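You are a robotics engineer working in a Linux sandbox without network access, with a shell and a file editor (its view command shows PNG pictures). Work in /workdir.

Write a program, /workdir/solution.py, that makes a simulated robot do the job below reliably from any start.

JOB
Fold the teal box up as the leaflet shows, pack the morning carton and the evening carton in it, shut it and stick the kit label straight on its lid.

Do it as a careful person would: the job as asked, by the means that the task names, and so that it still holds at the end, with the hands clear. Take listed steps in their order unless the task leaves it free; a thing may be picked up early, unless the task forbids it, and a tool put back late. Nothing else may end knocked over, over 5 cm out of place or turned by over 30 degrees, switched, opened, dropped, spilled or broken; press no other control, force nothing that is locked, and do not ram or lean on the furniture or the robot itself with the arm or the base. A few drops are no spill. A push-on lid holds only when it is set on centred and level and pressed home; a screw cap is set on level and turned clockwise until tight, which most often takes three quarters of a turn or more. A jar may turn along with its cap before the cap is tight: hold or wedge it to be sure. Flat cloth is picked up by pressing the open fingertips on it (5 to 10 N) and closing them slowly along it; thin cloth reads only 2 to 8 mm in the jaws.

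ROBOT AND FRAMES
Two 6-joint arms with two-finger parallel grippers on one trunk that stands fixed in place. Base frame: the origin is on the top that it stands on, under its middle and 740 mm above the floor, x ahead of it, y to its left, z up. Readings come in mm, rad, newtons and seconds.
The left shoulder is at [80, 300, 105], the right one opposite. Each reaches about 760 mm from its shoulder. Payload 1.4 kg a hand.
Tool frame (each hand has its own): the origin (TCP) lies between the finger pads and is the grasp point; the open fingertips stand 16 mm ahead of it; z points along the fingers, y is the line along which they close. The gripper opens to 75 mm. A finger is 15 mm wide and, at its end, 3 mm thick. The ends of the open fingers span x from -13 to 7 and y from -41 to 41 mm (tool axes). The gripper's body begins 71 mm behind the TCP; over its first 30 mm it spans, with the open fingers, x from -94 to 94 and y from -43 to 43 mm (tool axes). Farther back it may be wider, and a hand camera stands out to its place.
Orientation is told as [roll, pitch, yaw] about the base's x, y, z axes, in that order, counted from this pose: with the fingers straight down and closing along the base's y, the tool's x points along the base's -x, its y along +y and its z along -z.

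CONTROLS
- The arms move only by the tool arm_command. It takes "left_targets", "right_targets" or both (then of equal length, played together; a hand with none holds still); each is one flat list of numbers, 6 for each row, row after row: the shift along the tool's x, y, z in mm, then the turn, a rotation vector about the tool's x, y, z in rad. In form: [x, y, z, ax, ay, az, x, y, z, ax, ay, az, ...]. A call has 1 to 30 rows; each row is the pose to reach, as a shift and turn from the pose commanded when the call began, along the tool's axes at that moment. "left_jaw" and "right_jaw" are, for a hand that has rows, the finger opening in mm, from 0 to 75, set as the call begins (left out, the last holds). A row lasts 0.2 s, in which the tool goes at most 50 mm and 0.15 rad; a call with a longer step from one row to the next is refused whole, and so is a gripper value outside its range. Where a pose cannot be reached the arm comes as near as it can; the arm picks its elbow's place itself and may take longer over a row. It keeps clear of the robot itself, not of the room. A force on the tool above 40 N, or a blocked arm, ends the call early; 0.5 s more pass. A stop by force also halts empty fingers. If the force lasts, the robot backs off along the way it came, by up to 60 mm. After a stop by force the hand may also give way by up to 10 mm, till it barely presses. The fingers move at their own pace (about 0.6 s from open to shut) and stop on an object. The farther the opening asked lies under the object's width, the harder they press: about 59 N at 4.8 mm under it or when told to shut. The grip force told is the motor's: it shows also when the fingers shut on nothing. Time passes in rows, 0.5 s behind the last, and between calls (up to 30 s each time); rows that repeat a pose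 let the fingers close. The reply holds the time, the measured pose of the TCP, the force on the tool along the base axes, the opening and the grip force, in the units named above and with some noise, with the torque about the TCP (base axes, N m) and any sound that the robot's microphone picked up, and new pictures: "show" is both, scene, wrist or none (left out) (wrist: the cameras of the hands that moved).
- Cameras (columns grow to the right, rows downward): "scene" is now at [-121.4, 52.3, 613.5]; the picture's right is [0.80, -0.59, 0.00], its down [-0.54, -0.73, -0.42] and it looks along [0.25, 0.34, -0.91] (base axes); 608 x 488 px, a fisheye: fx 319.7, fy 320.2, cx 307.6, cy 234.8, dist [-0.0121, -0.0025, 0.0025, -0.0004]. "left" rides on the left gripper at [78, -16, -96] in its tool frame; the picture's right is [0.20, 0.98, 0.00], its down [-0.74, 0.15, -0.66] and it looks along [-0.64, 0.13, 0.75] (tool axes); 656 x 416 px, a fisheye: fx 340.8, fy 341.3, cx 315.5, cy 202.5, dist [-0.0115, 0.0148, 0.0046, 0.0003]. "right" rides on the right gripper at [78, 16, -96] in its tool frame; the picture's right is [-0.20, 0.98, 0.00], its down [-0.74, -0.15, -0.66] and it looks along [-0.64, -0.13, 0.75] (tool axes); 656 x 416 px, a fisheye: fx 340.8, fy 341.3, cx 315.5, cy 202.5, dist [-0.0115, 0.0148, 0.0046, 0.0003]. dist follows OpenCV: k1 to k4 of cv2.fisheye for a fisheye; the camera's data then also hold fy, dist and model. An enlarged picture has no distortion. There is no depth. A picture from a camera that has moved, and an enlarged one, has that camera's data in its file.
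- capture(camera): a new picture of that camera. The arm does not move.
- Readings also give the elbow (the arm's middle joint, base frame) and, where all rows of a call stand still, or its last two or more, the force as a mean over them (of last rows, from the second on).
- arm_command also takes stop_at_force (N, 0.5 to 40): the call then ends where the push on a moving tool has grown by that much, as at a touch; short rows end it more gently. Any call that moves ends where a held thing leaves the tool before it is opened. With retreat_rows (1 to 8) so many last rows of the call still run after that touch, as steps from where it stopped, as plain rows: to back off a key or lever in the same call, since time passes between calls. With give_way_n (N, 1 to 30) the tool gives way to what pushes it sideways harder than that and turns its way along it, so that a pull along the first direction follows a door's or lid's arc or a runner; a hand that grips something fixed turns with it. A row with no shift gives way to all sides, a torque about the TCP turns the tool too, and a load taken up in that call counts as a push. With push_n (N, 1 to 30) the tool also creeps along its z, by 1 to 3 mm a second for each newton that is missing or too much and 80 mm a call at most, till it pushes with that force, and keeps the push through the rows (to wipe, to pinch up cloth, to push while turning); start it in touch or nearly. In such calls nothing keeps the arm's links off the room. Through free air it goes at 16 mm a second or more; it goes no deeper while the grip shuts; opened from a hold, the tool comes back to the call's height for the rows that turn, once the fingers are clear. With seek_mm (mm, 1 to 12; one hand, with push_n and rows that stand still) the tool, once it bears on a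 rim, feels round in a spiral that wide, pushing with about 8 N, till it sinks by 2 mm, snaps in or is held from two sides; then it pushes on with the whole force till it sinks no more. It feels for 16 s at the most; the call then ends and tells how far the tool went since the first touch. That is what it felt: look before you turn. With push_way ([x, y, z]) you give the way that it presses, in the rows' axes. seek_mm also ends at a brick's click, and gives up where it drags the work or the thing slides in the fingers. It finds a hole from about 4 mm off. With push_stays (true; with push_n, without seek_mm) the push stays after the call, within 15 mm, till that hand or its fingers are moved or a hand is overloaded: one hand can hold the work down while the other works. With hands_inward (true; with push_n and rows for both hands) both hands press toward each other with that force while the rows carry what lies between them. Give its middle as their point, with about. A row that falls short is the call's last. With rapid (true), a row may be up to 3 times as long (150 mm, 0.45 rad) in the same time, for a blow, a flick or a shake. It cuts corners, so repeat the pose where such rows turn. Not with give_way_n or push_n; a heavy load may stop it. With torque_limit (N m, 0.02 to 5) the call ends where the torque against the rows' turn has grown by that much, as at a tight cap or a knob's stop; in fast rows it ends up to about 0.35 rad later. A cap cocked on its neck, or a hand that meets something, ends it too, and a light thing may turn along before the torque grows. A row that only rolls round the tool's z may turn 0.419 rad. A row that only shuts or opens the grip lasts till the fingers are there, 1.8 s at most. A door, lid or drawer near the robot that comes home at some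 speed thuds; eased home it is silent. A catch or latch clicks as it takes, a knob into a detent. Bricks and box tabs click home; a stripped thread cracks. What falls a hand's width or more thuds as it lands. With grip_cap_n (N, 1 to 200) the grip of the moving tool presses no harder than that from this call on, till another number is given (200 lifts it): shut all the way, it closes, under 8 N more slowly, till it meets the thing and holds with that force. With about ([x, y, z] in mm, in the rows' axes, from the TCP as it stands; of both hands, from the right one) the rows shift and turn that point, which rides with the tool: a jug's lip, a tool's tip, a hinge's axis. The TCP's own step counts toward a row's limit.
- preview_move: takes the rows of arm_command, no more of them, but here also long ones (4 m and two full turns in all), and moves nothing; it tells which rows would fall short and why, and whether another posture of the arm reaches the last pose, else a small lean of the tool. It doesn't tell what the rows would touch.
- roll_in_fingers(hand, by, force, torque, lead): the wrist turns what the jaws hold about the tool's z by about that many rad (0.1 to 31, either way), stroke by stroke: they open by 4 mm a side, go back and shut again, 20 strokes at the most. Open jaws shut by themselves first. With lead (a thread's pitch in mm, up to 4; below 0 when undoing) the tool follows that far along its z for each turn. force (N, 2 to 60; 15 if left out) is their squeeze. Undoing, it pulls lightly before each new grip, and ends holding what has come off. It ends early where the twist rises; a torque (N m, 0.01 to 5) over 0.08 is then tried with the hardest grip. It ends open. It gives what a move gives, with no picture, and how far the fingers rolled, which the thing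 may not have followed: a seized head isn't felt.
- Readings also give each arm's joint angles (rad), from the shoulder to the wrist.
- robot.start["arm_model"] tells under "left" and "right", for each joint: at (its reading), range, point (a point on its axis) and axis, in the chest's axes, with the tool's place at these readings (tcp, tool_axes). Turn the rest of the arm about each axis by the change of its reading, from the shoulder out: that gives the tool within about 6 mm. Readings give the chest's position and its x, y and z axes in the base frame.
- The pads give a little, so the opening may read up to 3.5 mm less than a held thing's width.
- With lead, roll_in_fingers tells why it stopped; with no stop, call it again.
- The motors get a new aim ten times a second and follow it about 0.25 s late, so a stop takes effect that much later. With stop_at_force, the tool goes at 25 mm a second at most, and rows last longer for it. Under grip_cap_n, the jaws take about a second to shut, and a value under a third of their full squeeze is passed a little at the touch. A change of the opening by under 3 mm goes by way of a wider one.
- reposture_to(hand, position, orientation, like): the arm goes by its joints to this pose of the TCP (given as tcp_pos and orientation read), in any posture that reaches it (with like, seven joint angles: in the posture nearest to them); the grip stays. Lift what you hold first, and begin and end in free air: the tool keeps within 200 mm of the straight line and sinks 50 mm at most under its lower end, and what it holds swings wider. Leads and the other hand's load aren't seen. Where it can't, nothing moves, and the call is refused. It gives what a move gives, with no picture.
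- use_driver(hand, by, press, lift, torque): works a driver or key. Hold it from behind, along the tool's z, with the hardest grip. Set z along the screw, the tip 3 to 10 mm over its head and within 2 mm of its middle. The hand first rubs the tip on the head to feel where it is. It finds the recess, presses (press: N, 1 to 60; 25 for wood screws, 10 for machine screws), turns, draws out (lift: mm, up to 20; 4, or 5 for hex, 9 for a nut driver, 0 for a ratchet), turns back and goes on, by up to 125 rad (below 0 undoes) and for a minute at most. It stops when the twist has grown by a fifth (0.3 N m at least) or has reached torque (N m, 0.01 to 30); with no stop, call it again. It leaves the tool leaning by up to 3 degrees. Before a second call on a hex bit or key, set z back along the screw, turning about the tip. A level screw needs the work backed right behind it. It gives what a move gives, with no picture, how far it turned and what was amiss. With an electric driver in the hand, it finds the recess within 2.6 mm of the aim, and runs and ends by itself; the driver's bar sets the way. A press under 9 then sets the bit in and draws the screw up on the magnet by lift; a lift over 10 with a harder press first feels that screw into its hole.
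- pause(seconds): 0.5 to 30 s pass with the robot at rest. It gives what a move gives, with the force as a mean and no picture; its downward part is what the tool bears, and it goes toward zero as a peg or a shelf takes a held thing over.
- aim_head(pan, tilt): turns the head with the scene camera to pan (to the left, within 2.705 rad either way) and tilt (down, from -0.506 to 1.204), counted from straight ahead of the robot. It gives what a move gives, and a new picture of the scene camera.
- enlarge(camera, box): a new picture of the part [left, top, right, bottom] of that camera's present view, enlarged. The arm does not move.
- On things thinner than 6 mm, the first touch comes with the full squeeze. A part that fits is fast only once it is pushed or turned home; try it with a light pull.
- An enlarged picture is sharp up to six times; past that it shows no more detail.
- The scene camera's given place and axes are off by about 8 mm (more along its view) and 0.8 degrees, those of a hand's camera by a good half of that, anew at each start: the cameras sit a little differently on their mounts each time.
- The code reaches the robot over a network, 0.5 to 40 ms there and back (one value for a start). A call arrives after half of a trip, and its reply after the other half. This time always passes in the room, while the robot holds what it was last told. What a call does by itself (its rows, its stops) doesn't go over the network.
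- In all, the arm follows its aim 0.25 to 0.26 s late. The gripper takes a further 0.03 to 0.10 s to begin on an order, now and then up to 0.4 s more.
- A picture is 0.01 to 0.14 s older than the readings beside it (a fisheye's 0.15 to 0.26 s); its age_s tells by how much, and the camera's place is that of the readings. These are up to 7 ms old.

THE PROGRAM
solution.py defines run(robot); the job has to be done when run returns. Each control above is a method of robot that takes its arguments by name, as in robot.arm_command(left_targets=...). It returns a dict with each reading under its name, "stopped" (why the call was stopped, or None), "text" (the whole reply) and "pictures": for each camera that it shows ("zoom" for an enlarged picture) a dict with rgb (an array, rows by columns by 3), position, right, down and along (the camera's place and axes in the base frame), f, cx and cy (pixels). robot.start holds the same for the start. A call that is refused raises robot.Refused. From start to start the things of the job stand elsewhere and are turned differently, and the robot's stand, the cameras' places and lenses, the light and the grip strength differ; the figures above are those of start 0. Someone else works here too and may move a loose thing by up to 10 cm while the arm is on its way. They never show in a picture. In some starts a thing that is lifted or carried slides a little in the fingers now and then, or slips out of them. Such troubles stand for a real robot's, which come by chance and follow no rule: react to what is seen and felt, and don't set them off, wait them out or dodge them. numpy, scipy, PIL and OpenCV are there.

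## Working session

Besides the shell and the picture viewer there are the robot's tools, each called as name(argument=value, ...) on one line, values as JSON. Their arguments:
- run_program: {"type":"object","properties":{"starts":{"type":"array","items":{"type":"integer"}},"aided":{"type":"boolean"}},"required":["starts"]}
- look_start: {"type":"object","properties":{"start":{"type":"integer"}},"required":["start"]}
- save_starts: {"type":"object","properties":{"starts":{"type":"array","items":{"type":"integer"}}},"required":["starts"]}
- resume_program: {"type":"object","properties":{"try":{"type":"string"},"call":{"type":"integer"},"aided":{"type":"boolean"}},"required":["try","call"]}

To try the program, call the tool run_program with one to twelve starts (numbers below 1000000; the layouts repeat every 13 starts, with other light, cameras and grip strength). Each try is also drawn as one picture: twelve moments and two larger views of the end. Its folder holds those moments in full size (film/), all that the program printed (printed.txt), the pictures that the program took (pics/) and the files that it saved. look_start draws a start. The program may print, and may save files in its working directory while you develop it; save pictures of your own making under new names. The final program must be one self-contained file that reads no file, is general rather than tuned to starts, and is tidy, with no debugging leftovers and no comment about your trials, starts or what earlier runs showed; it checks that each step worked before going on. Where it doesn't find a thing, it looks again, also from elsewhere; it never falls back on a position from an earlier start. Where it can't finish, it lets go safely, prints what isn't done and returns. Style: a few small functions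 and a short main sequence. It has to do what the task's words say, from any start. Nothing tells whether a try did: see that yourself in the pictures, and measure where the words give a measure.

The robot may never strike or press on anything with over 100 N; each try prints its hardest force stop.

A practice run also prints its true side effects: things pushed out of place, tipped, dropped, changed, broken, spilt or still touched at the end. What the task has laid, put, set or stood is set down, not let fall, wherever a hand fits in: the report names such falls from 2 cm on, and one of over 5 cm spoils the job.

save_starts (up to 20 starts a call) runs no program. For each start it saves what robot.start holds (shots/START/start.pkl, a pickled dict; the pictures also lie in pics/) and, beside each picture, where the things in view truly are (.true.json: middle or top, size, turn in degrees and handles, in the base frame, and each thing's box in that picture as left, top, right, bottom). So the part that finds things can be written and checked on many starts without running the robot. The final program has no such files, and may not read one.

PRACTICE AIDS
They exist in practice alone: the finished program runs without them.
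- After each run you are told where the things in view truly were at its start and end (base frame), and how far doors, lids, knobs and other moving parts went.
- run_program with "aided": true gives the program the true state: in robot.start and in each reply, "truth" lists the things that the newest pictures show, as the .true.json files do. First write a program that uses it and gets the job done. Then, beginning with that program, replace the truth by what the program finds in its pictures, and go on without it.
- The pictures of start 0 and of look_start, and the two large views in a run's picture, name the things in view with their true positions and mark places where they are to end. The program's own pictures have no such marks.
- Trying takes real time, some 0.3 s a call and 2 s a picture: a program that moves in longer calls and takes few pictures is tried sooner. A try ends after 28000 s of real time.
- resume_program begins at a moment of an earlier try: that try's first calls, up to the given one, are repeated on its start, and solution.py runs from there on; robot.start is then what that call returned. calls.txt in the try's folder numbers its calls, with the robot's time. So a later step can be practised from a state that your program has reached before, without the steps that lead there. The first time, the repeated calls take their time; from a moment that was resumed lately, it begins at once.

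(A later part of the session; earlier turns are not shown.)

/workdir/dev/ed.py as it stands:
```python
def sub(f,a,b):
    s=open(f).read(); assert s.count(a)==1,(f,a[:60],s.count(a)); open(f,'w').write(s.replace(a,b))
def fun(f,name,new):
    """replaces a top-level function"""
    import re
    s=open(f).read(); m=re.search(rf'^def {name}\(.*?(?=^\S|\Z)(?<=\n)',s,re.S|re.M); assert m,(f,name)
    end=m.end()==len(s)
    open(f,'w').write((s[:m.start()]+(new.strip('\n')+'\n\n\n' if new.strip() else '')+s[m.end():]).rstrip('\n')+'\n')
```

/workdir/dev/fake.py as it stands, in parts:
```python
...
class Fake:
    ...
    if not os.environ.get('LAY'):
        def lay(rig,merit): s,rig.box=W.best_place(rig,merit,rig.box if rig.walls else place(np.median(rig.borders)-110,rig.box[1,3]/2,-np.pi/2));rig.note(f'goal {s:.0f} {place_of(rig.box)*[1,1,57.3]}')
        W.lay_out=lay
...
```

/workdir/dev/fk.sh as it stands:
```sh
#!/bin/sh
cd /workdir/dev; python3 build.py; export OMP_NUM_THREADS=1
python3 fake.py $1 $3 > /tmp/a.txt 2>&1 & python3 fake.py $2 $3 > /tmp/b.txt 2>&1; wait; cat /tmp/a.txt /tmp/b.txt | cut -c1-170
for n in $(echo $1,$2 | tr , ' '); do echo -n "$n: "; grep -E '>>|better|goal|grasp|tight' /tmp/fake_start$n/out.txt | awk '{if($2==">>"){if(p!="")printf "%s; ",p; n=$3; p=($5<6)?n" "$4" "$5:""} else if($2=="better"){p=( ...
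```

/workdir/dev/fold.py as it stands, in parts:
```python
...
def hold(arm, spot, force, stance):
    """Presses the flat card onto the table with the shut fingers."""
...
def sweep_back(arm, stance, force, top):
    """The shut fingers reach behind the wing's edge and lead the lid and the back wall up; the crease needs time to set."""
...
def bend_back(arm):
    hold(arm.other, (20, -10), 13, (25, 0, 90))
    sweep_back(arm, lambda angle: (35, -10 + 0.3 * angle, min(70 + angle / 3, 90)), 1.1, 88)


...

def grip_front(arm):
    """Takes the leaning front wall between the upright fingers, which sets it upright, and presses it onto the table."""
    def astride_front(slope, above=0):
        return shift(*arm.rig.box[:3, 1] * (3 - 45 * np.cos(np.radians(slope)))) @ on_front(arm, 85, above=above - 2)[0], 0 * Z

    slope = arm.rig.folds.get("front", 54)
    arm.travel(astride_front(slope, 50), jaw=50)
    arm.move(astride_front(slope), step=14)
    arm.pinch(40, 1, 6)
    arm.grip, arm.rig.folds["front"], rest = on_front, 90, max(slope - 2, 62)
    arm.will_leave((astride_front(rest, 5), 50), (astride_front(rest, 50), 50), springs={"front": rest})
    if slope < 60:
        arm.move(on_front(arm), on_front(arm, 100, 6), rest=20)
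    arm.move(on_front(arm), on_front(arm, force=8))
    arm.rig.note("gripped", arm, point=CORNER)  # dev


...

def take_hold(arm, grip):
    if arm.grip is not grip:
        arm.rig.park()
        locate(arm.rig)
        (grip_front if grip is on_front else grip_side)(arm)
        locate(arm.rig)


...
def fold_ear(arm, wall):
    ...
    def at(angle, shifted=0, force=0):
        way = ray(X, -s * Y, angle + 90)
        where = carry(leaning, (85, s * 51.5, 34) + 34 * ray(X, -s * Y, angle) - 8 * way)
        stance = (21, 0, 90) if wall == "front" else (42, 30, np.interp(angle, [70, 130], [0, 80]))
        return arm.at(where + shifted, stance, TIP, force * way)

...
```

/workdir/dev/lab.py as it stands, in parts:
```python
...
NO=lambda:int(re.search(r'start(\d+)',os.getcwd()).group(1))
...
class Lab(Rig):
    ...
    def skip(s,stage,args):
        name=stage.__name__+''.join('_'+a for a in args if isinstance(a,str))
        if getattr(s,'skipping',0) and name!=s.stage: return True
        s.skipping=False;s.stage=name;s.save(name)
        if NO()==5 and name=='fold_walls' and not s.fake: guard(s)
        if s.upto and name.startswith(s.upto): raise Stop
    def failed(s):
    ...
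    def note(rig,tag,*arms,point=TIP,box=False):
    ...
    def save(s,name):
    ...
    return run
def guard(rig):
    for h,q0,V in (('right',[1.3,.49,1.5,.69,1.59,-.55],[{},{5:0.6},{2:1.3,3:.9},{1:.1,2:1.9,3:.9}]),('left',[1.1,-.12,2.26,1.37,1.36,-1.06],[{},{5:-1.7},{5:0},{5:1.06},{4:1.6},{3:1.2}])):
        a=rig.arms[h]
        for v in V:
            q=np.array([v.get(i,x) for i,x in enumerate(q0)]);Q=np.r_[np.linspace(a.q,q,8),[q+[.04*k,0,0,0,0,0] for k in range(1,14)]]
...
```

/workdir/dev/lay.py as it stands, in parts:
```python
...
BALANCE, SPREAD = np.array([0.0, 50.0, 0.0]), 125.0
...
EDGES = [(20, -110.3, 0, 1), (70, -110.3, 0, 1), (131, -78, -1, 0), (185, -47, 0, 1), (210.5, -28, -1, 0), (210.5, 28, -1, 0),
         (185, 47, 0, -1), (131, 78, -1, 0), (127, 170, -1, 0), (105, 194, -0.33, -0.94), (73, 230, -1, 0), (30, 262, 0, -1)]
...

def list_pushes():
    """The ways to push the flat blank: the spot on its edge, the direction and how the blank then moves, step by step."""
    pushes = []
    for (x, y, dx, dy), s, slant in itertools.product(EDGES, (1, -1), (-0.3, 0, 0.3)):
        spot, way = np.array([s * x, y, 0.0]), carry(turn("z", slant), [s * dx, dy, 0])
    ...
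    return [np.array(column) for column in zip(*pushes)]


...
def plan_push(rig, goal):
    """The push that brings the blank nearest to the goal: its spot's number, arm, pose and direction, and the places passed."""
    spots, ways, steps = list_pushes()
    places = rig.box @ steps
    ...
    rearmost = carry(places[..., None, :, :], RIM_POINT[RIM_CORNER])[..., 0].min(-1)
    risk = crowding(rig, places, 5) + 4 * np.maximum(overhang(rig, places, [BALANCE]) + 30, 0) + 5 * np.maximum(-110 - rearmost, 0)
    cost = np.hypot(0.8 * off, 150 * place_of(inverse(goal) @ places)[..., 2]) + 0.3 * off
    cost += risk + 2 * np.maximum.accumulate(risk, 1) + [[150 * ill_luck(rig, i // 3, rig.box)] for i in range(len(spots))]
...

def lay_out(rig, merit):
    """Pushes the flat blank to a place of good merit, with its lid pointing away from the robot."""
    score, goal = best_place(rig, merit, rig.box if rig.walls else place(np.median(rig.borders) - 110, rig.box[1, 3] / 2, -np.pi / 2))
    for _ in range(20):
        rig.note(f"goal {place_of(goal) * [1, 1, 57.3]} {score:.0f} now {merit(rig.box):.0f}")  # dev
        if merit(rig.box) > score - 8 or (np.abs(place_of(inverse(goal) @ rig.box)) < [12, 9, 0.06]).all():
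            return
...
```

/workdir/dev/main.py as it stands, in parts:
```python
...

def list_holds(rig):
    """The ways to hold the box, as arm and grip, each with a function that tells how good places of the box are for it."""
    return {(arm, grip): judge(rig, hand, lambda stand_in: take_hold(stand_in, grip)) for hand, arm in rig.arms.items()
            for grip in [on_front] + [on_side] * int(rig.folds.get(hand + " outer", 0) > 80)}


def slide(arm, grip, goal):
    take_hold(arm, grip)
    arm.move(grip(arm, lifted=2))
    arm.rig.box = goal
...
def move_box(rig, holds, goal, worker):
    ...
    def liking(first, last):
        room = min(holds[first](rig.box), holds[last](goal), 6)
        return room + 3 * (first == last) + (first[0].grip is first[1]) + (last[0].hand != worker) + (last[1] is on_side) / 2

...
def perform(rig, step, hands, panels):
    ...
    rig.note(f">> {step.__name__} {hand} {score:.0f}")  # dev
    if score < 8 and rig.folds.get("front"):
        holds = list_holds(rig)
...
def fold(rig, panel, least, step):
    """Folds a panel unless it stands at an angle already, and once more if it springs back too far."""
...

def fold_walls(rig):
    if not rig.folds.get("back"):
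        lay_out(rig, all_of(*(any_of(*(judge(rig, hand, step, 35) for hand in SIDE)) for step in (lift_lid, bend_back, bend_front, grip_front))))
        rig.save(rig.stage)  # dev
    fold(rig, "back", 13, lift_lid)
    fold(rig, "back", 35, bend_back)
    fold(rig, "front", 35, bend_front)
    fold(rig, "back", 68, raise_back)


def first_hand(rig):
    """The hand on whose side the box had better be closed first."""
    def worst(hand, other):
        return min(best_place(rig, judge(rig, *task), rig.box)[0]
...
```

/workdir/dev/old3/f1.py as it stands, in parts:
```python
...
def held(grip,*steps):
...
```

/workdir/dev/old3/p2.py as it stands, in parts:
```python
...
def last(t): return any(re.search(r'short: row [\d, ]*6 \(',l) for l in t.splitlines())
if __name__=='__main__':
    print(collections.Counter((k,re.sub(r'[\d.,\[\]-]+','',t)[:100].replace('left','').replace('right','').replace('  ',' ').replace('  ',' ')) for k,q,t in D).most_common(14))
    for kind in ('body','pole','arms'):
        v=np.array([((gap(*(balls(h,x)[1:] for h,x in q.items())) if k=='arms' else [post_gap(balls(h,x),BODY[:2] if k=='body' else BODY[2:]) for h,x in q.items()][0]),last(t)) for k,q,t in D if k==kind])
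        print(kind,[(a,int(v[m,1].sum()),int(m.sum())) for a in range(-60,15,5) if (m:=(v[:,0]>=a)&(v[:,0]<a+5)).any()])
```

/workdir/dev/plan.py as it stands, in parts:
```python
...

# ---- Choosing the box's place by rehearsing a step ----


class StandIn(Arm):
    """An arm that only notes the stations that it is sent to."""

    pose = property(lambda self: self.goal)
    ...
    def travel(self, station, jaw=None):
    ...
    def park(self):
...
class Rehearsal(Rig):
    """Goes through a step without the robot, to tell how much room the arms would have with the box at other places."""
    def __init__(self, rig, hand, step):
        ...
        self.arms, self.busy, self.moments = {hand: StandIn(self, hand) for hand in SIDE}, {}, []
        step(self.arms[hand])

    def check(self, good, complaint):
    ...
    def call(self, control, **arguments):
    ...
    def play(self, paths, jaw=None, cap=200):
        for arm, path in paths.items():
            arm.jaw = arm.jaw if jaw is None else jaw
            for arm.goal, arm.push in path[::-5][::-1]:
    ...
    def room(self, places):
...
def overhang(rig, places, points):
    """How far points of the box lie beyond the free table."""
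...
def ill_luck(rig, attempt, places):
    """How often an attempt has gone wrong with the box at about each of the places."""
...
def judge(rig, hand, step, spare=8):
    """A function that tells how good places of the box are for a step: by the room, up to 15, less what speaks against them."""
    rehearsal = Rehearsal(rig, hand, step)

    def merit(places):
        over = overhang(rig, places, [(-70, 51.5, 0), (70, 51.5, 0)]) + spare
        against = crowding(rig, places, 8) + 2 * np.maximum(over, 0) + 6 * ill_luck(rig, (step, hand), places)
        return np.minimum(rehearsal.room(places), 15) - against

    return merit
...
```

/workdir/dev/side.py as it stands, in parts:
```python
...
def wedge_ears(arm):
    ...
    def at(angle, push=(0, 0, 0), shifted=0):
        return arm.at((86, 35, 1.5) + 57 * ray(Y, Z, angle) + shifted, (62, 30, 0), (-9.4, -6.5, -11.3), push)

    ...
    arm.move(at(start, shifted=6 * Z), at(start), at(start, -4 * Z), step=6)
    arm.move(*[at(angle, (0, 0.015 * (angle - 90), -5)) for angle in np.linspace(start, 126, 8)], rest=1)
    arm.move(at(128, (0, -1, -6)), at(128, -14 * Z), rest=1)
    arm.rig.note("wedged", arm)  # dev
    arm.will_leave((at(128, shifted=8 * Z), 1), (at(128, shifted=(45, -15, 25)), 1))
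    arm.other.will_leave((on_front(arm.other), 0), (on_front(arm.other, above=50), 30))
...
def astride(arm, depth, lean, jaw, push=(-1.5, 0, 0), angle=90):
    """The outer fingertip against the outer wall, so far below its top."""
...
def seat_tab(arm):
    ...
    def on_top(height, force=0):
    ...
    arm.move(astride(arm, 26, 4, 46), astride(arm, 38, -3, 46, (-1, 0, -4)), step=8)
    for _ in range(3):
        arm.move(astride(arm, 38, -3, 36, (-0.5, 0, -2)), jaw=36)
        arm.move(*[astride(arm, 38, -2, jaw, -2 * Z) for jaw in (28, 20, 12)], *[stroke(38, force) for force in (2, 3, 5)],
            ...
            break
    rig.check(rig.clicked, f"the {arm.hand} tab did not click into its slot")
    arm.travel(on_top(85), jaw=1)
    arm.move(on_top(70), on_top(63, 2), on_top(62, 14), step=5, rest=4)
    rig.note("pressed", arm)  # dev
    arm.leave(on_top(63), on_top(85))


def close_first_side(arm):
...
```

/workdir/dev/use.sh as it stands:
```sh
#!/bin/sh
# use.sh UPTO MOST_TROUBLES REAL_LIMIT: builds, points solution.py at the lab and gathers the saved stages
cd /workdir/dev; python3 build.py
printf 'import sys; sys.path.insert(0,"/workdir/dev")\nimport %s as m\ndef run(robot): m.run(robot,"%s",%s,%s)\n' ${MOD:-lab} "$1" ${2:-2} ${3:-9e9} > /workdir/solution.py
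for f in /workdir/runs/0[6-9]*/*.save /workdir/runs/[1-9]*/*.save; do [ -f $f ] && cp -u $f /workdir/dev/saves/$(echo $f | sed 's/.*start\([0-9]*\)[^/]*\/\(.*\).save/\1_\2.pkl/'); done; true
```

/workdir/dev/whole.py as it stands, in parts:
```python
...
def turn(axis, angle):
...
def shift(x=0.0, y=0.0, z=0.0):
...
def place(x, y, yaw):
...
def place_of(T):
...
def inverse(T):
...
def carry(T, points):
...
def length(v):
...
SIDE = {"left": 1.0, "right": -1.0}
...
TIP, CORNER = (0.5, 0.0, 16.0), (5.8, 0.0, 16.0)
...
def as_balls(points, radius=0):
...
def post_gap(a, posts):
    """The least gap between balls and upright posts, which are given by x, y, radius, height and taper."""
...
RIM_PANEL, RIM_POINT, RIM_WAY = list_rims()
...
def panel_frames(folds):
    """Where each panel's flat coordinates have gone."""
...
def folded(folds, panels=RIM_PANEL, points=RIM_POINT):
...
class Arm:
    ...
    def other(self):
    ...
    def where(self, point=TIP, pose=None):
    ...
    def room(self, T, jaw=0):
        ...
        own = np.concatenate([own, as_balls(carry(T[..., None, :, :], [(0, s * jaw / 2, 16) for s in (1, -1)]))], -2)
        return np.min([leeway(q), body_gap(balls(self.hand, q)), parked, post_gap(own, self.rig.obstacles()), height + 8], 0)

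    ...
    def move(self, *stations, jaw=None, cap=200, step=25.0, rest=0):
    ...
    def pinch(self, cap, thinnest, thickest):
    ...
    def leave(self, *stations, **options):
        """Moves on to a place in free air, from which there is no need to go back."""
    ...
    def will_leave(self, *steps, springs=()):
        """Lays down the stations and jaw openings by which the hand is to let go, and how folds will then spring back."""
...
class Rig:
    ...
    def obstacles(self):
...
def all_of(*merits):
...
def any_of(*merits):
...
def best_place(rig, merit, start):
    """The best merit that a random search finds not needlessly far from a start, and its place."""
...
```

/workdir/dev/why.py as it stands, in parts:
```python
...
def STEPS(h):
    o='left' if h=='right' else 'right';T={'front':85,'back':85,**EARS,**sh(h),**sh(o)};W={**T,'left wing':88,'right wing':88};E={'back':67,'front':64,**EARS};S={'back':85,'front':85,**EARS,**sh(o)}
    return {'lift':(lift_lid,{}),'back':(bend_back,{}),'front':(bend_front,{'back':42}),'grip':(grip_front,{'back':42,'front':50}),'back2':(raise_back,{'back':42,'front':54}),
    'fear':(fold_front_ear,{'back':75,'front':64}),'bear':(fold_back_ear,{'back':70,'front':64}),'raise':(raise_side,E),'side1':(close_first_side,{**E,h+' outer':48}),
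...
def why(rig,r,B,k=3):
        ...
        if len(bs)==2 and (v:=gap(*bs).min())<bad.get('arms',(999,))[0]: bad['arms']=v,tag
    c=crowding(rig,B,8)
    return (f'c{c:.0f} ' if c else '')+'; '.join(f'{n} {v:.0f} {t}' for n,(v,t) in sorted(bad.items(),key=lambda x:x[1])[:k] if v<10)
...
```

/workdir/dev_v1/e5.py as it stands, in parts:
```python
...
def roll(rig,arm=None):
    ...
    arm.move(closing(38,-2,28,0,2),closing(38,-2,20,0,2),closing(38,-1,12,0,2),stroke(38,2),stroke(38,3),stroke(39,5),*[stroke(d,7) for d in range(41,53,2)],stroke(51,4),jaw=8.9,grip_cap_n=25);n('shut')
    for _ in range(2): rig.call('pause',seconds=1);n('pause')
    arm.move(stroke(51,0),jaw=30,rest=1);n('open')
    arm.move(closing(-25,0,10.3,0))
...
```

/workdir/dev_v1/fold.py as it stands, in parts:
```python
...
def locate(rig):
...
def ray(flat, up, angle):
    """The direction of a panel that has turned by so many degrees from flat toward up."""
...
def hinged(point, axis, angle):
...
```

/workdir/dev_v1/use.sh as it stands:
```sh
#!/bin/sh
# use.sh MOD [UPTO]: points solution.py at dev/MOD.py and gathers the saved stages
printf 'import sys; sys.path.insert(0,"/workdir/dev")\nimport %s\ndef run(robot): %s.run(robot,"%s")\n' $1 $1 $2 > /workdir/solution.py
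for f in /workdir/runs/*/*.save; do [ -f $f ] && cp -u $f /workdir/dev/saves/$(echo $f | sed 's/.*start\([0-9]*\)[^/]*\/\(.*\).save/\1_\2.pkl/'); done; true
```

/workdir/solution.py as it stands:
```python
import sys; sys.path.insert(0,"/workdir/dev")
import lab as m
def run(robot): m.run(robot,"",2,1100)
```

```bash
cd /workdir/dev; cat > /tmp/e.py <<'EOF'
from ed import *
fun('plan.py','crowding','''
def crowding(places, points, posts, spare):
    """How badly points of the box would be in the way of posts at each of the places."""
    spots = as_balls(carry(places[..., None, :, :], points))
    return np.max([(spare - post_gap(spots, post[None])) * min(post[3], 60) / 10 for post in posts], 0, initial=0)
''')
sub('plan.py','''    rehearsal = Rehearsal(rig, hand, step)

''','''    rehearsal = Rehearsal(rig, hand, step)
    rims = np.array([folded(dict(folds))[::5] for folds in rehearsal.shapes])
    passed, raised = (np.unique(np.vstack(points), axis=0) for points in (rims, rims[:, rims[..., 2].max(0) > 15]))

''')
sub('plan.py','''        against = crowding(rig, places, 8) + 2 * np.maximum(over, 0) + 6 * ill_luck(rig, (step, hand), places)
        return np.minimum(rehearsal.room(places), 15) - against
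''','''        against = crowding(places, passed, rig.obstacles(), 8) + crowding(places, raised, FEET, 0) + 2 * np.maximum(over, 0)
        return np.minimum(rehearsal.room(places), 15) - against - 6 * ill_luck(rig, (step, hand), places)
''')
sub('plan.py','''# ---- Choosing the box's place by rehearsing a step ----

''','''# ---- Choosing the box's place by rehearsing a step ----

# The mast and the arms' feet as posts; flat card slides under them.
FEET = np.array([(18, 0, 33, 400, 0.25), (60, 300, 50, 150, 0), (60, -300, 50, 150, 0)])

''')
sub('plan.py','''        step(self.arms[hand])
''','''        self.shapes = {tuple(self.folds.items())}
        step(self.arms[hand])
''')
sub('plan.py','''        for arm, path in paths.items():
            arm.jaw''','''        self.shapes.add(tuple(self.folds.items()))
        for arm, path in paths.items():
            arm.jaw''')
sub('lay.py','''    risk = crowding(rig, places, 5) + 4 * np.maximum(overhang(rig, places, [BALANCE]) + 30, 0) + 5 * np.maximum(-110 - rearmost, 0)
''','''    risk = crowding(places, RIM_POINT[::5], rig.obstacles(), 5)
    risk += 4 * np.maximum(overhang(rig, places, [BALANCE]) + 30, 0) + 5 * np.maximum(-110 - rearmost, 0)
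''')
fun('fold.py','lift_lid','''
def take_edge(arm, x):
    """One open finger's corner presses against the wing's cut edge and takes it up by friction; tells whether it held."""
    point, outward, radius = (CORNER[0], -22.5, CORNER[2]), ray(Y, X, 19), 178 - 0.347 * x

    def at(angle, behind=0, force=0, lift=0):
        spot = (x, 51.5, 0) + radius * ray(Y, Z, angle) + behind * outward
        edge = shift(*arm.mirror * spot) @ hinged(0 * Z, "z", -19 * arm.side) @ hinged(0 * Z, "x", 0.5 * angle - 8)
        push = lift * ray(Y, Z, angle + 90) - force * ray(outward, Z, angle)
        return arm.at(0 * Z, (30, 0, 90), point, box=arm.rig.box @ edge)[0], arm.rig.box[:3, :3] @ (arm.mirror * push)

    arm.travel(at(14, 16), jaw=45)
    arm.move(*[at(angle, 8) for angle in (8, 4, 2, 1)], at(0, 7, 0, -2), at(0, 3, 1.5, -1.5), at(0, 0, 3.5, -1), at(0, 0, 5.5, -1), rest=1)
    arm.will_leave((at(32, 25), 45))
    arm.rig.note("bite", arm, point=point)  # dev
    arm.move(at(0, 0, 5.5, -0.5), *[at(a, 0, min(5.5, 7 - a / 10), min(1.2, a / 8)) for a in np.r_[0:2:0.4, 2:8:1.2, 8:41:2.5]])
    arm.rig.note("lifted", arm, point=point)  # dev
    if held := length(arm.where(point)[1:] - [51.5, 0]) > radius - 7:
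        arm.rig.call("pause", seconds=4)
        arm.rig.folds["back"] = 14
        arm.move(*[at(20 + 20 * share, 0, 3 * share, share) for share in (0.8, 0.6, 0.4, 0.2, 0)], at(20, 9))
    return held


def lift_lid(arm):
    hold(arm.other, (0, -10), 13, (25, 0, 90))
    arm.rig.check(any(take_edge(arm, x) for x in (95, 103, 88)), "the finger slips off the card's edge")
''')
sub('fold.py','''    hold(arm.other, (20, -10), 13, (25, 0, 90))
    sweep_back(arm, lambda angle: (35, -10 + 0.3 * angle, min(70 + angle / 3, 90)), 1.1, 88)''','''    hold(arm.other, (28, -16), 13, (28, 0, 90))
    sweep_back(arm, lambda angle: (35, min(0.3 * angle - 10, 14), min(70 + angle / 3, 90)), 1.1, 98)''')
fun('fold.py','bend_front','''
def tip_over(arm):
    """Presses the raised lid down, so that the box comes to lie on it or to lean on what stands behind."""
    rig, back = arm.rig, arm.rig.folds["back"]

    def on_lid(angle, above=0):
        return arm.at((40, 51.5, 5 + above) + 85 * ray(Y, Z, angle), (25, 0, 90), CORNER)

    arm.travel(on_lid(back, 35), jaw=1)
    arm.move(*[on_lid(angle) for angle in np.linspace(back + 10, 14, 10)], step=12)
    rig.folds["base"] = 16 * bool(rig.walls) - back
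    rig.note("tipped", arm)  # dev
    arm.leave(on_lid(14, 60))
    arm.park()
    locate(rig, ["base"])
    rig.check(rig.folds["base"] < -18, "the box does not stay on its back")


def bend_front(arm):
    """Takes the front wall, which stands in the air while the box lies on its back, and folds it against the table."""
    def on_wall(tilt, slope, before=0, above=0):
        box = arm.rig.box @ hinged((0, 51.5, 0), "x", -tilt) @ hinged((0, -51.5, 1.5), "x", tilt + 90 - slope)
        return arm.at((30, -51.5 - before, 34 - before / 4 + above), (30, 0, 90), CORNER, box=box)

    arm.other.park()
    if not arm.rig.folds.get("base"):
        tip_over(arm)
    tilt = -arm.rig.folds["base"]
    arm.travel(on_wall(tilt, tilt + 35, 22, 45), jaw=60)
    arm.move(on_wall(tilt, tilt + 35, 22), step=12)
    arm.pinch(30, 1, 6)
    arm.rig.note("pinched", arm)  # dev
    arm.move(*[on_wall(share * tilt, 102 + share * (tilt - 67), share * 22) for share in np.linspace(1, 0, 14)], rest=14)
    arm.rig.folds.update(base=0, front=54)
    arm.move(on_wall(0, 85))
    arm.will_leave((on_wall(0, 85, 20, 10), 50), (on_wall(0, 85, 20, 50), 50))


def on_wing(arm, slope=90, force=0, lifted=0, before=0):
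    lid = panel_frames({**arm.rig.folds, "back": arm.rig.folds.get("back") or 48})["lid"] @ shift(0, 168, 1.5) @ turn("x", -np.pi / 2)
    return arm.at((103, 0, 0), (WING_LEAN, 0, 90), (0.5, 0, 16 + before), box=shift(z=lifted) @ arm.rig.box @ lid)
WING_LEAN=55  # dev
''')
sub('fold.py','''def grip_front(arm):''','''def grip_wing(arm):
    arm.travel(on_wing(arm, before=55), jaw=50)
    arm.move(on_wing(arm), step=14)
    arm.pinch(40, 1, 6)
    arm.grip = on_wing
    arm.will_leave((on_wing(arm, before=55), 40))
    arm.rig.note("gripped", arm)  # dev


def grip_front(arm):''')
sub('fold.py','(grip_front if grip is on_front else grip_side)(arm)','{on_wing: grip_wing, on_front: grip_front, on_side: grip_side}[grip](arm)')
sub('fold.py','(42, 30, np.interp(angle, [70, 130], [0, 80]))','(42, np.interp(angle, [10, 90], [0, 30]), np.interp(angle, [70, 130], [0, 80]))')
fun('main.py','list_holds','''
def list_holds(rig):
    """The ways to hold the box, as arm and grip, each with a function that tells how good places of the box are for it."""
    def grips(hand):
        closed = rig.folds.get(hand + " outer", 0) > 80
        return [on_side if closed else on_wing] + [on_front] * int(rig.folds.get("front", 0) > 30)

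    return {(arm, grip): judge(rig, hand, GRIPS[grip]) for hand, arm in rig.arms.items() for grip in grips(hand)}
''')
sub('fold.py','{on_wing: grip_wing, on_front: grip_front, on_side: grip_side}[grip](arm)','GRIPS[grip](arm)')
sub('fold.py','def take_hold(','''GRIPS = {on_wing: grip_wing, on_front: grip_front, on_side: grip_side}


def take_hold(''')
sub('main.py','(last[0].hand != worker) + (last[1] is on_side) / 2','(last[0].hand != worker) + list(GRIPS).index(last[1])')
sub('main.py','if score < 8 and rig.folds.get("front"):','if score < 8 and rig.folds.get("back", 0) > 30 and not rig.folds.get("base"):')
sub('main.py','(lift_lid, bend_back, bend_front, grip_front)','(lift_lid, bend_back, grip_wing)')
sub('main.py','fold(rig, "back", 13, lift_lid)','fold(rig, "back", 8, lift_lid)')
sub('side.py','''        return arm.at((86, 35, 1.5) + 57 * ray(Y, Z, angle) + shifted, (62, 30, 0), (-9.4, -6.5, -11.3), push)''','''        return arm.at((86, 39.5, 1.5) + 58 * ray(Y, Z, angle) + shifted, (62, 30, 0), (-4, -5, 0), push)''')
sub('side.py','''    arm.move(*[at(angle, (0, 0.015 * (angle - 90), -5)) for angle in np.linspace(start, 126, 8)], rest=1)
    arm.move(at(128, (0, -1, -6)), at(128, -14 * Z), rest=1)''','''    arm.rig.note("landed", arm)  # dev
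    arm.move(*[at(angle, (0, 0.02 * (100 - angle), -5)) for angle in np.linspace(start, 132, 8)], rest=2)
    arm.rig.note("dragged", arm)  # dev
    arm.move(at(132, -14 * Z), rest=1)''')
sub('side.py','''(at(128, shifted=8 * Z), 1), (at(128, shifted=(45, -15, 25)), 1)''','''(at(132, shifted=10 * Z), 1), (at(132, shifted=(45, -15, 28)), 1)''')
sub('side.py','''    for _ in range(3):
        arm.move(astride(arm, 38''','''    for _ in range(2):
        arm.move(astride(arm, 38''')
sub('side.py','''    rig.check(rig.clicked, f"the {arm.hand} tab did not click into its slot")
    arm.travel(on_top(85), jaw=1)''','''    arm.travel(on_top(85), jaw=1)''')
sub('side.py','''    arm.leave(on_top(63), on_top(85))
''','''    arm.leave(on_top(63), on_top(85))
    rig.check(rig.clicked, f"the {arm.hand} tab did not click into its slot")
''')
s=open('lab.py').read();s=s[:s.index('def guard(rig)')].replace("        if NO()==5 and name=='fold_walls' and not s.fake: guard(s)\n","");open('lab.py','w').write(s)
sub('why.py',"c=crowding(rig,B,8)","rims=np.array([folded(dict(f))[::5] for f in r.shapes]);c=crowding(B,np.vstack(rims),rig.obstacles(),8)+1000*round(float(crowding(B,np.vstack(rims[:,rims[...,2].max(0)>15]),FEET,0)))")
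sub('why.py',"'front':(bend_front,{'back':42})","'front':(bend_front,{'back':47}),'gwing':(grip_wing,{'back':47})")
EOF
cp /tmp/e.py e_.py; python3 e_.py; python3 build.py; grep -n "0.015" ../dev_v1/*.py | head; for l in 35 55 70; do sed -i "s/^WING_LEAN=.*/WING_LEAN=$l  # dev/" fold.py; python3 build.py; echo lean $l; python3 why.py 10 gwing 130,-90,-90 130,0,-90 180,-50,-120 230,100,-90 230,0,-70; done
```

```text
../dev_v1/e4.py:34:    holder.move(*[on_ears(a,(0,0.015*(a-90),-5)) for a in np.linspace(start,126,8)],rest=1);note(rig,'dragged',holder,point=BLADE);rig.folds['back']=90
../dev_v1/rig.py:124:            self.sent = forward(self.hand, np.clip(q + lead + FRICTION * self.drag, LOW + 0.015, HIGH - 0.015))
lean 35
10 gwing l 130,-90,-90 lJ4+ -32 grip_wing+1; lled -20 grip_wing+1
10 gwing l 130,0,-90 lJ4+ -60 grip_wing+1; lled -48 grip_wing+1
10 gwing l 180,-50,-120 lJ4+ -172 grip_wing+1; lled -160 grip_wing+1
10 gwing l 230,100,-90 c232 lJ4+ -193 grip_wing+1; lled -181 grip_wing+1
10 gwing l 230,0,-70 lJ4+ -39 grip_wing+1; lled -27 grip_wing+1
10 gwing r 130,-90,-90 rJ4+ -87 grip_wing+1; rled -75 grip_wing+1
10 gwing r 130,0,-90 rJ4+ -60 grip_wing+1; rled -48 grip_wing+1
10 gwing r 180,-50,-120 rJ4+ -33 grip_wing+1; rled -21 grip_wing+1
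10 gwing r 230,100,-90 c232 rJ4+ -131 grip_wing+1; rled -119 grip_wing+1
10 gwing r 230,0,-70 rJ4+ -177 grip_wing+1; rled -165 grip_wing+1
lean 55
10 gwing l 130,-90,-90 
10 gwing l 130,0,-90 lJ4+ -33 grip_wing+1; lled -21 grip_wing+1; lthing75 7 grip_wing+2
10 gwing l 180,-50,-120 lJ4+ -181 grip_wing+1; lled -169 grip_wing+1
10 gwing l 230,100,-90 c232 lJ4+ -140 grip_wing+1; lled -128 grip_wing+1
10 gwing l 230,0,-70 lJ4+ 6 grip_wing+1; lthing75 7 grip_wing+3
10 gwing r 130,-90,-90 rJ4+ -83 grip_wing+1; rled -71 grip_wing+1
10 gwing r 130,0,-90 rJ4+ -33 grip_wing+1; rled -21 grip_wing+1
10 gwing r 180,-50,-120 rJ4+ -29 grip_wing+1; rled -17 grip_wing+1
10 gwing r 230,100,-90 c232 rJ4+ -20 grip_wing+1; rled -8 grip_wing+1
10 gwing r 230,0,-70 rJ4+ -189 grip_wing+1; rled -177 grip_wing+1
lean 70
10 gwing l 130,-90,-90 
10 gwing l 130,0,-90 lJ4+ -27 grip_wing+1; lled -15 grip_wing+1; lthing75 -8 grip_wing+1
10 gwing l 180,-50,-120 lJ4+ -199 grip_wing+1; lled -187 grip_wing+1
10 gwing l 230,100,-90 c232 lJ4+ -133 grip_wing+1; lled -121 grip_wing+1; lthing75 -7 grip_wing+2
10 gwing l 230,0,-70 lthing75 -12 grip_wing+2
10 gwing r 130,-90,-90 rJ4+ -87 grip_wing+1; rled -75 grip_wing+1
10 gwing r 130,0,-90 rJ4+ -27 grip_wing+1; rled -15 grip_wing+1
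10 gwing r 180,-50,-120 rJ4+ -39 grip_wing+1; rled -27 grip_wing+1; rbody -0 grip_wing+2
10 gwing r 230,100,-90 c232 
10 gwing r 230,0,-70 rJ4+ -209 grip_wing+1; rled -197 grip_wing+1
```

```bash
cd /workdir/dev; cat > e_.py <<'EOF'
from ed import *
import re
s=open('fold.py').read();s=re.sub(r'WING_LEAN=.*\n','',s);open('fold.py','w').write(s)
fun('fold.py','on_wing','');fun('fold.py','grip_wing','')
sub('fold.py','''GRIPS = {on_wing: grip_wing, on_front: grip_front, on_side: grip_side}


''','')
sub('fold.py','GRIPS[grip](arm)','(grip_front if grip is on_front else grip_side)(arm)')
sub('fold.py','rig, back = arm.rig, arm.rig.folds["back"]','rig, back = arm.rig, arm.rig.folds.setdefault("back", 47)')
fun('main.py','list_holds','''
def list_holds(rig):
    """The ways to hold the box, as arm and grip, each with a function that tells how good places of the box are for it."""
    return {(arm, grip): judge(rig, hand, lambda stand_in: take_hold(stand_in, grip)) for hand, arm in rig.arms.items()
            for grip in [on_front] + [on_side] * int(rig.folds.get(hand + " outer", 0) > 80)}
''')
sub('main.py','(last[0].hand != worker) + list(GRIPS).index(last[1])','(last[0].hand != worker) + (last[1] is on_side) / 2')
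sub('main.py','if score < 8 and rig.folds.get("back", 0) > 30 and not rig.folds.get("base"):','if score < 8 and rig.folds.get("front", 0) > 30:')
fun('main.py','fold_walls','''
def fold_walls(rig):
    """Before a standing leaflet there is no room to tip the box until its lid is raised."""
    if not rig.folds.get("back"):
        lay_out(rig, [lift_lid, bend_back] + ([] if rig.walls else [bend_front, grip_front]))
        rig.save(rig.stage)  # dev
    fold(rig, "back", 8, lift_lid)
    fold(rig, "back", 35, bend_back)
    if rig.folds.get("front", 0) < 30 and not rig.folds.get("base"):
        lay_out(rig, [bend_front, grip_front])
    fold(rig, "front", 35, bend_front)
    fold(rig, "back", 68, raise_back)
''')
sub('fold.py','rig, back = arm.rig, arm.rig.folds.setdefault("back", 47)','rig, back = arm.rig, arm.rig.folds.get("back") or 47')
sub('fold.py','''    rig.folds["base"] = 16 * bool(rig.walls) - back''','''    rig.folds.update(back=back, base=16 * bool(rig.walls) - back)''')
sub('lay.py','''def lay_out(rig, merit):
    """Pushes the flat blank to a place of good merit, with its lid pointing away from the robot."""
    score, goal = best_place(rig, merit, rig.box if rig.walls else place(np.median(rig.borders) - 110, rig.box[1, 3] / 2, -np.pi / 2))
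''','''def lay_out(rig, steps):
    """Pushes the blank to a place that suits the steps, with its lid pointing away from the robot."""
    merit = all_of(*(any_of(*(judge(rig, hand, step, 35) for hand in SIDE)) for step in steps))
    start = rig.box if rig.box[0, 1] > 0.6 else place(np.median(rig.borders) - 110, rig.box[1, 3] / 2, -np.pi / 2)
    score, goal = best_place(rig, merit, start)
''')
sub('lay.py','''def list_pushes():
    """The ways to push the flat blank:''','''def list_pushes(edges):
    """The ways to push the blank:''')
sub('lay.py','itertools.product(EDGES, (1, -1)','itertools.product(edges, (1, -1)')
sub('lay.py','spots, ways, steps = list_pushes()','spots, ways, steps = list_pushes([edge for edge in EDGES if edge[1] < 51 or not rig.folds.get("back")])')
sub('lay.py','RIM_POINT[::5], rig.obstacles(), 5','folded(rig.folds)[::5], rig.obstacles(), 5')
sub('fake.py','''        def lay(rig,merit): s,rig.box=W.best_place(rig,merit,rig.box if rig.walls else''','''        def lay(rig,steps): merit=W.all_of(*(W.any_of(*(W.judge(rig,h,st,35) for h in SIDE)) for st in steps));s,rig.box=W.best_place(rig,merit,rig.box if rig.box[0,1]>.6 else''')
sub('why.py',",'gwing':(grip_wing,{'back':47})","")
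EOF
python3 e_.py; python3 build.py; time LAY=1 sh fk.sh 4,11 6,5 fold_ears; for n in 4 6 11; do grep -E 'goal|pushed|>>' /tmp/fake_start$n/out.txt | cut -c1-70; done
```

```text
TROUBLE the flat box could not be brought between the arms
4 calls 115 time 314 box [ 96.4 -25.8  -0.5]
11 [54] gripped: Lf-0/polefoot 3.4
11 calls 72 time 209 box [173.5 -22.4  -1.4]
6 [25] follow 55.0 [0.  0.5 0.1]: Rcam/Rupper -9.4
6 [26] follow 77.0 [-0.1  0.2  0.1]: Rcam/Rupper -8.2
6 [27] follow 98.0 [ 0.1 -0.  -0.1]: Rcam/Rupper 3.7
6 [33] goal [ 142.6  -70.7 -123.4] 15 now -110: Rcam/Rupper -9
6 calls 70 time 209 box [175.7 -30.3  -2. ]
5 calls 83 time 254 box [196.7 145.   -1.7]
4: 
11: bend_front right -18; 
6: bend_back right -9; 
5: 
[4] goal [151.5 -98.8 -49.8] 14 now -15  
[6] pushed 13 [132.2 -77.1 -55.1] r:(-19.3 247.9 3.2) e(0.9 0.1 0.2) F
[8] goal [151.5 -98.8 -49.8] 14 now 11  
[8] >> lift_lid left 11  
[19] >> bend_back left 15  
[33] goal [ 58.3 -56.1 -22.9] 13 now -125  
[36] pushed 8 [114.3 -81.9 -43.7] r:(-196.2 0.4 1.3) e(0.0 0.8 0.2) F(
[39] goal [ 58.3 -56.1 -22.9] 13 now -53  
[41] pushed 8 [ 81.6 -40.  -41.5] r:(164.2 41.7 2.4) e(0.8 -0.2 0.2) F
[43] goal [ 58.3 -56.1 -22.9] 13 now -95  
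[45] pushed 8 [ 98.4 -30.8 -30.4] r:(202.1 4.5 1.9) e(0.1 -0.9 0.1) F(
[47] goal [ 58.3 -56.1 -22.9] 13 now -157  
[49] pushed 2 [ 94.1 -31.  -32.1] r:(185.2 46.8 2.7) e(0.3 1.0 0.5) F(
[51] goal [ 58.3 -56.1 -22.9] 13 now -134  
[53] pushed 2 [ 94.9 -27.6 -30.6] r:(190.0 -41.6 1.8) e(0.0 -1.0 0.1) 
[55] goal [ 58.3 -56.1 -22.9] 13 now -128  
[57] pushed 2 [ 92.5 -29.  -32.3] r:(185.3 47.2 1.3) e(0.1 1.0 0.2) F(
[59] goal [ 58.3 -56.1 -22.9] 13 now -119  
[61] pushed 2 [ 94.8 -27.5 -30.7] r:(181.2 -40.7 0.4) e(-0.4 -0.9 0.1)
[63] goal [ 58.3 -56.1 -22.9] 13 now -127  
[65] pushed 2 [ 92.4 -29.  -32.4] r:(185.3 47.2 1.3) e(0.1 1.0 0.2) F(
[67] goal [ 58.3 -56.1 -22.9] 13 now -118  
[69] pushed 2 [ 94.7 -27.5 -30.9] r:(181.6 -40.8 0.4) e(-0.2 -1.0 0.1)
[71] goal [ 58.3 -56.1 -22.9] 13 now -126  
[73] pushed 2 [ 92.3 -29.  -32.6] r:(185.3 47.2 1.3) e(0.1 1.0 0.2) F(
[75] goal [ 58.3 -56.1 -22.9] 13 now -117  
[77] pushed 2 [ 94.6 -27.5 -31. ] r:(181.2 -40.7 0.4) e(-0.4 -0.9 0.1)
[79] goal [ 58.3 -56.1 -22.9] 13 now -125  
[81] pushed 2 [ 92.2 -28.9 -32.7] r:(185.3 47.2 1.3) e(0.1 1.0 0.2) F(
[83] goal [ 58.3 -56.1 -22.9] 13 now -116  
[85] pushed 2 [ 94.5 -27.4 -31.1] r:(181.2 -40.7 0.4) e(-0.4 -0.9 0.1)
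[87] goal [ 58.3 -56.1 -22.9] 13 now -124  
[89] pushed 2 [ 92.1 -28.9 -32.8] r:(185.3 47.2 1.3) e(0.1 1.0 0.2) F(
[91] goal [ 58.3 -56.1 -22.9] 13 now -115  
[93] pushed 2 [ 94.4 -27.4 -31.2] r:(181.2 -40.7 0.4) e(-0.4 -0.9 0.1)
[95] goal [ 58.3 -56.1 -22.9] 13 now -123  
[97] pushed 2 [ 92.  -28.8 -32.9] r:(185.3 47.2 1.3) e(0.1 1.0 0.2) F(
[99] goal [ 58.3 -56.1 -22.9] 13 now -114  
[101] pushed 2 [ 94.3 -27.4 -31.3] r:(181.2 -40.7 0.4) e(-0.4 -0.9 0.1
[103] goal [ 58.3 -56.1 -22.9] 13 now -122  
[105] pushed 2 [ 91.8 -28.8 -33. ] r:(185.3 47.2 1.3) e(0.1 1.0 0.2) F
[107] goal [ 58.3 -56.1 -22.9] 13 now -113  
[109] pushed 2 [ 94.1 -27.3 -31.4] r:(181.6 -40.8 0.4) e(-0.2 -1.0 0.1
[111] goal [ 58.3 -56.1 -22.9] 13 now -121  
[113] pushed 2 [ 96.4 -25.8 -29.8] r:(181.6 -40.8 0.4) e(-0.2 -1.0 0.1
[4] goal [ 115.4  -67.9 -119.6] 14 now -30  
[6] pushed 9 [ 124.2  -61.3 -120.9] r:(71.2 149.3 2.3) e(0.6 0.7 0.2) 
[8] goal [ 115.4  -67.9 -119.6] 14 now -10  
[8] >> lift_lid left 15  
[19] >> bend_back right -9  
[33] goal [ 142.6  -70.7 -123.4] 15 now -110  
[35] pushed 4 [ 140.4  -70.7 -124.3] r:(-81.1 -91.1 0.8) e(0.3 -0.8 0.
[37] goal [ 142.6  -70.7 -123.4] 15 now 15  
[37] >> bend_front left 15  
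[48] >> raise_back right -51  
[4] goal [125.2 -45.5 -92.7] 14 now -80  
[6] pushed 7 [114.8 -49.2 -89. ] r:(89.0 59.7 2.0) e(0.9 0.1 0.2) F(-1
[8] goal [125.2 -45.5 -92.7] 14 now 8  
[8] >> lift_lid left 15  
[19] >> bend_back right 8  
[33] goal [157.9 -45.4 -93.9] 14 now -136  
[35] pushed 6 [153.4 -40.1 -90.5] l:(-11.2 -79.2 2.4) e(-0.2 -0.9 0.3)
[38] goal [157.9 -45.4 -93.9] 14 now -20  
[38] >> bend_front right -18  
[49] >> raise_back left -13  
real	0m49.767s
user	1m31.488s
sys	0m0.209s
```

```bash
cd /workdir/dev; cat > e_.py <<'EOF'
from ed import *
fun('plan.py','crowding','''
def crowding(places, points, posts):
    """How badly points of the box would be in the way of posts at each of the places; low posts matter less."""
    spots = as_balls(carry(places[..., None, :, :], points))
    return np.max([((25 - post_gap(spots, post[None])) / 10) ** 3 * min(post[3] / 60, 1) for post in posts], 0, initial=0)
''')
sub('plan.py','crowding(places, passed, rig.obstacles(), 8) + crowding(places, raised, FEET, 0)','crowding(places, passed, rig.obstacles()) + crowding(places, raised, FEET)')
sub('plan.py','(18, 0, 33, 400, 0.25), (60, 300, 50, 150, 0), (60, -300, 50, 150, 0)','(18, 0, 26, 400, 0.25), (60, 300, 44, 150, 0), (60, -300, 44, 150, 0)')
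sub('lay.py','crowding(places, folded(rig.folds)[::5], rig.obstacles(), 5)','7 * np.sqrt(crowding(places, folded(rig.folds)[::5], rig.obstacles()))')
sub('why.py',"rig.obstacles(),8)","rig.obstacles())");sub('why.py',"FEET,0)","FEET)")
sub('lay.py','''    score, goal = best_place(rig, merit, start)
''','''    score, goal = best_place(rig, lambda places: merit(places) - 30 * (1 - places[..., 0, 1]), start)
''')
sub('lay.py','if merit(rig.box) > score - 8 or (np.abs(place_of(inverse(goal) @ rig.box)) < [12, 9, 0.06]).all():','if merit(rig.box) > merit(goal) - 6 - pushes:')
sub('lay.py','for _ in range(20):','for pushes in range(16):')
sub('lay.py','    score, goal = best_place(','    _, goal = best_place(')
sub('lay.py','{score:.0f} now','{merit(goal):.0f} now')
sub('fake.py','W.best_place(rig,merit,','W.best_place(rig,lambda P:merit(P)-30*(1-P[...,0,1]),')
EOF
python3 e_.py; python3 build.py; time LAY=1 sh fk.sh 4,11,0,1,2,3 6,5,7,8,9,10,12 fold_ears | grep -v ' calls'; for n in 0 1 2 3 4 5 6 7 8 9 10 11 12; do echo -n "$n: "; awk '/goal/{g=$0; sub(/.*goal /,"",g); sub(/ now.*/,"",g); if(g!=o)printf "%s:",g; o=g; printf " %s",$NF} />>/{printf " | %s%s ",substr($4,1,1),$5} END{print ""}' /tmp/fake_start$n/out.txt; done
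```

```text
8 [39] bite: ARMS Lm5/Rup 1.4
4: bend_front left -0; 
11: 
0: 
1: 
2: 
3: 
6: bend_back left 4; 
5: 
7: 
8: 
9: 
10: 
12: 
0: [240.4 131.  -88.5] 15: -266 -302 -121 -108 -36 15 | l15  | l15 [249.5 146.1 -84.6] 15: 15 | l15  | l14 
1: [ 213.2 -135.3  -91.9] 15: -458 -206 -134 -92 -168 2 15 | r15  | l15 [ 217.6 -146.1  -90.2] 15: 15 | l15  | l-0 
2: [ 223.6 -183.2  -83.6] 15: -282 -230 -310 -297 -28 14 | l15  | l15 [ 222.3 -184.3  -83.2] 15: 14 | l14  | l15 
3: [213.2 120.6 -88.7] 15: -393 -161 -78 -96 7 | l15  | l15 [193.5 121.4 -87.7] 15: 7 15 | r15  | l-12 
4: [123.3 -76.2 -66.3] 14: -6 14 | l14  | l14 [ 157.9  -48.7 -101.8] 10: -56 -65 -24 -26 -0 | l-0  | l-22 
5: [202.7  88.7 -89.9] 15: -250 -315 -309 -31 11 | l15  | l15 [196.9 125.7 -94.1] 15: 11 | r11  | r4 
6: [ 111.4  -53.1 -114.5] 15: -19 14 | l15  | l4 [ 163.6  -50.3 -118.6] 13: -59 -1 13 | l13  | r1 
7: [190.  98. -90.] 15: -521 -221 -284 -228 -34 -47 15 | l15  | l15 [201.1 127.3 -94. ] 15: 15 | r15  | l-4 
8: [ 212.2 -211.4  -77.1] 13: -354 -397 -270 -457 -327 -75 -7 13 | r15  | l15 [ 209.1 -201.3  -73.3] 14: 13 | l13  | l15 
9: [ 217.9 -138.5  -89.8] 15: -353 -361 -307 -114 14 | r15  | l15 [ 212.3 -148.4  -85.7] 15: 14 | l14  | l15 
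10: [257. -10. -90.] 15: -239 -217 -221 -42 -59 15 | l15  | l15 [246.3 -11.3 -93.7] 15: 15 | l15  | l15 
11: [ 117.6  -27.6 -101.7] 15: -32 9 | l14  | r10 [186.9 -39.6 -72.3] 12: -59 9 | l9  | l15 
12: [212.7  84.7 -88.4] 15: -508 -308 -310 -222 -27 1 15 | l15  | l15 [208.8 109.4 -93.6] 15: 15 | r15  | l8 
real	2m59.280s
user	5m24.274s
sys	0m0.766s
```

```bash
cd /workdir/dev; sh use.sh "" 3 1500
```

```text
(no output)
```

resume_program(try="068_start10", call=268, aided=true)

```text
start 10: the program ran to its end; ended at 970 s after 209 calls; force stops 0; side effects: none; picture: runs/069_start10/film.png
truly, at the start (base frame, mm): teal box middle [262.0, -20.0, 2.0], turned 93.0 degrees; morning carton middle [205.0, -449.0, 9.0], turned 78.0 degrees; teal box inside top [258.0, -20.0, 3.0], turned 93.0 degrees; evening carton middle [261.0, -321.0, 9.0], turned 141.0 degrees; kit label middle [266.0, 375.0, 75.0], turned 127.0 degrees; label feeder middle [234.0, 351.0, 38.0], turned 127.0 degrees; teal box left inner wall middle [273.0, -202.0, 2.0], turned to -0.0 degrees (shut 90.0, open 0.0); teal box left wall top middle [271.0, -170.0, 2.0], turned to -0.0 degrees (shut 90.0, open 0.0); teal box left front ear middle [348.0, -122.0, 2.0], turned to -0.0 degrees (shut 90.0, open 0.0); teal box right inner wall middle [251.0, 163.0, 2.0], turned to -0.0 degrees (shut 90.0, open 0.0); teal box left outer wall middle [269.0, -138.0, 2.0], turned to -0.0 degrees (shut 90.0, open 0.0); teal box right front ear middle [335.0, 92.0, 2.0], turned to -0.0 degrees (shut 90.0, open 0.0); teal box right wall top middle [253.0, 131.0, 2.0], turned to -0.0 degrees (shut 90.0, open 0.0); teal box right outer wall middle [255.0, 98.0, 2.0], turned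 to -0.0 degrees (shut 90.0, open 0.0); teal box left back ear middle [189.0, -132.0, 2.0], turned to 0.0 degrees (shut 90.0, open 0.0); teal box front wall middle [342.0, -15.0, 2.0], turned to 0.0 degrees (shut 90.0, open 0.0)
truly, at the end (base frame, mm): teal box middle [167.0, 77.0, 2.0], turned -109.0 degrees; morning carton middle [295.0, -7.0, 9.0], turned -109.0 degrees; teal box inside top [171.0, 76.0, 3.0], turned -109.0 degrees; evening carton middle [261.0, -321.0, 9.0], turned 141.0 degrees; kit label middle [266.0, 375.0, 75.0], turned 127.0 degrees; label feeder middle [234.0, 351.0, 38.0], turned 127.0 degrees; teal box left lid wing middle [249.0, 153.0, 111.0], turned to 1.0 degrees (shut 90.0, open 0.0); teal box left wall top middle [195.0, 158.0, 60.0], turned to 94.4 degrees (shut 90.0, open 0.0); teal box left outer wall middle [196.0, 161.0, 31.0], turned to 89.5 degrees (shut 90.0, open 0.0); teal box left inner wall middle [194.0, 154.0, 31.0], turned to 84.9 degrees (shut 90.0, open 0.0); teal box left front ear middle [165.0, 168.0, 32.0], turned to 89.4 degrees (shut 90.0, open 0.0); teal box tuck flap middle [217.0, 60.0, 186.0], turned to -0.0 degrees (shut 90.0, open 0.0); teal box lid middle [217.0, 60.0, 110.0], turned to 1.4 degrees (shut 90.0, open 0.0); teal box right lid wing middle [185.0, -33.0, 111.0], turned to -0.2 degrees (shut 90.0, open 0.0); teal box back wall middle [217.0, 60.0, 31.0], turned to 88.8 degrees (shut 90.0, open 0.0); teal box front wall middle [116.0, 95.0, 31.0], turned to 84.7 degrees (shut 90.0, open 0.0)
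truly, parts that move: teal box left inner wall turns from 90 (shut) to 0 (open) degrees: -0 at the start, -3.9 to 94.8 on the way, 84.9 at the end; teal box left wall top turns from 90 (shut) to 0 (open) degrees: -0 at the start, -5.3 to 95.7 on the way, 94.4 at the end; teal box left front ear turns from 90 (shut) to 0 (open) degrees: -0 at the start, -0 to 149.4 on the way, 89.4 at the end; teal box right inner wall turns from 90 (shut) to 0 (open) degrees: -0 at the start, -0 to 98.3 on the way, 86 at the end; teal box left outer wall turns from 90 (shut) to 0 (open) degrees: -0 at the start, -4.4 to 90.4 on the way, 89.5 at the end; teal box right front ear turns from 90 (shut) to 0 (open) degrees: -0 at the start, -0 to 148.8 on the way, 89.4 at the end; teal box right wall top turns from 90 (shut) to 0 (open) degrees: -0 at the start, -0 to 99.1 on the way, 93.2 at the end; teal box right outer wall turns from 90 (shut) to 0 (open) degrees: -0 at the start, -0 to 90.4 on the way, 89.5 at the end
```

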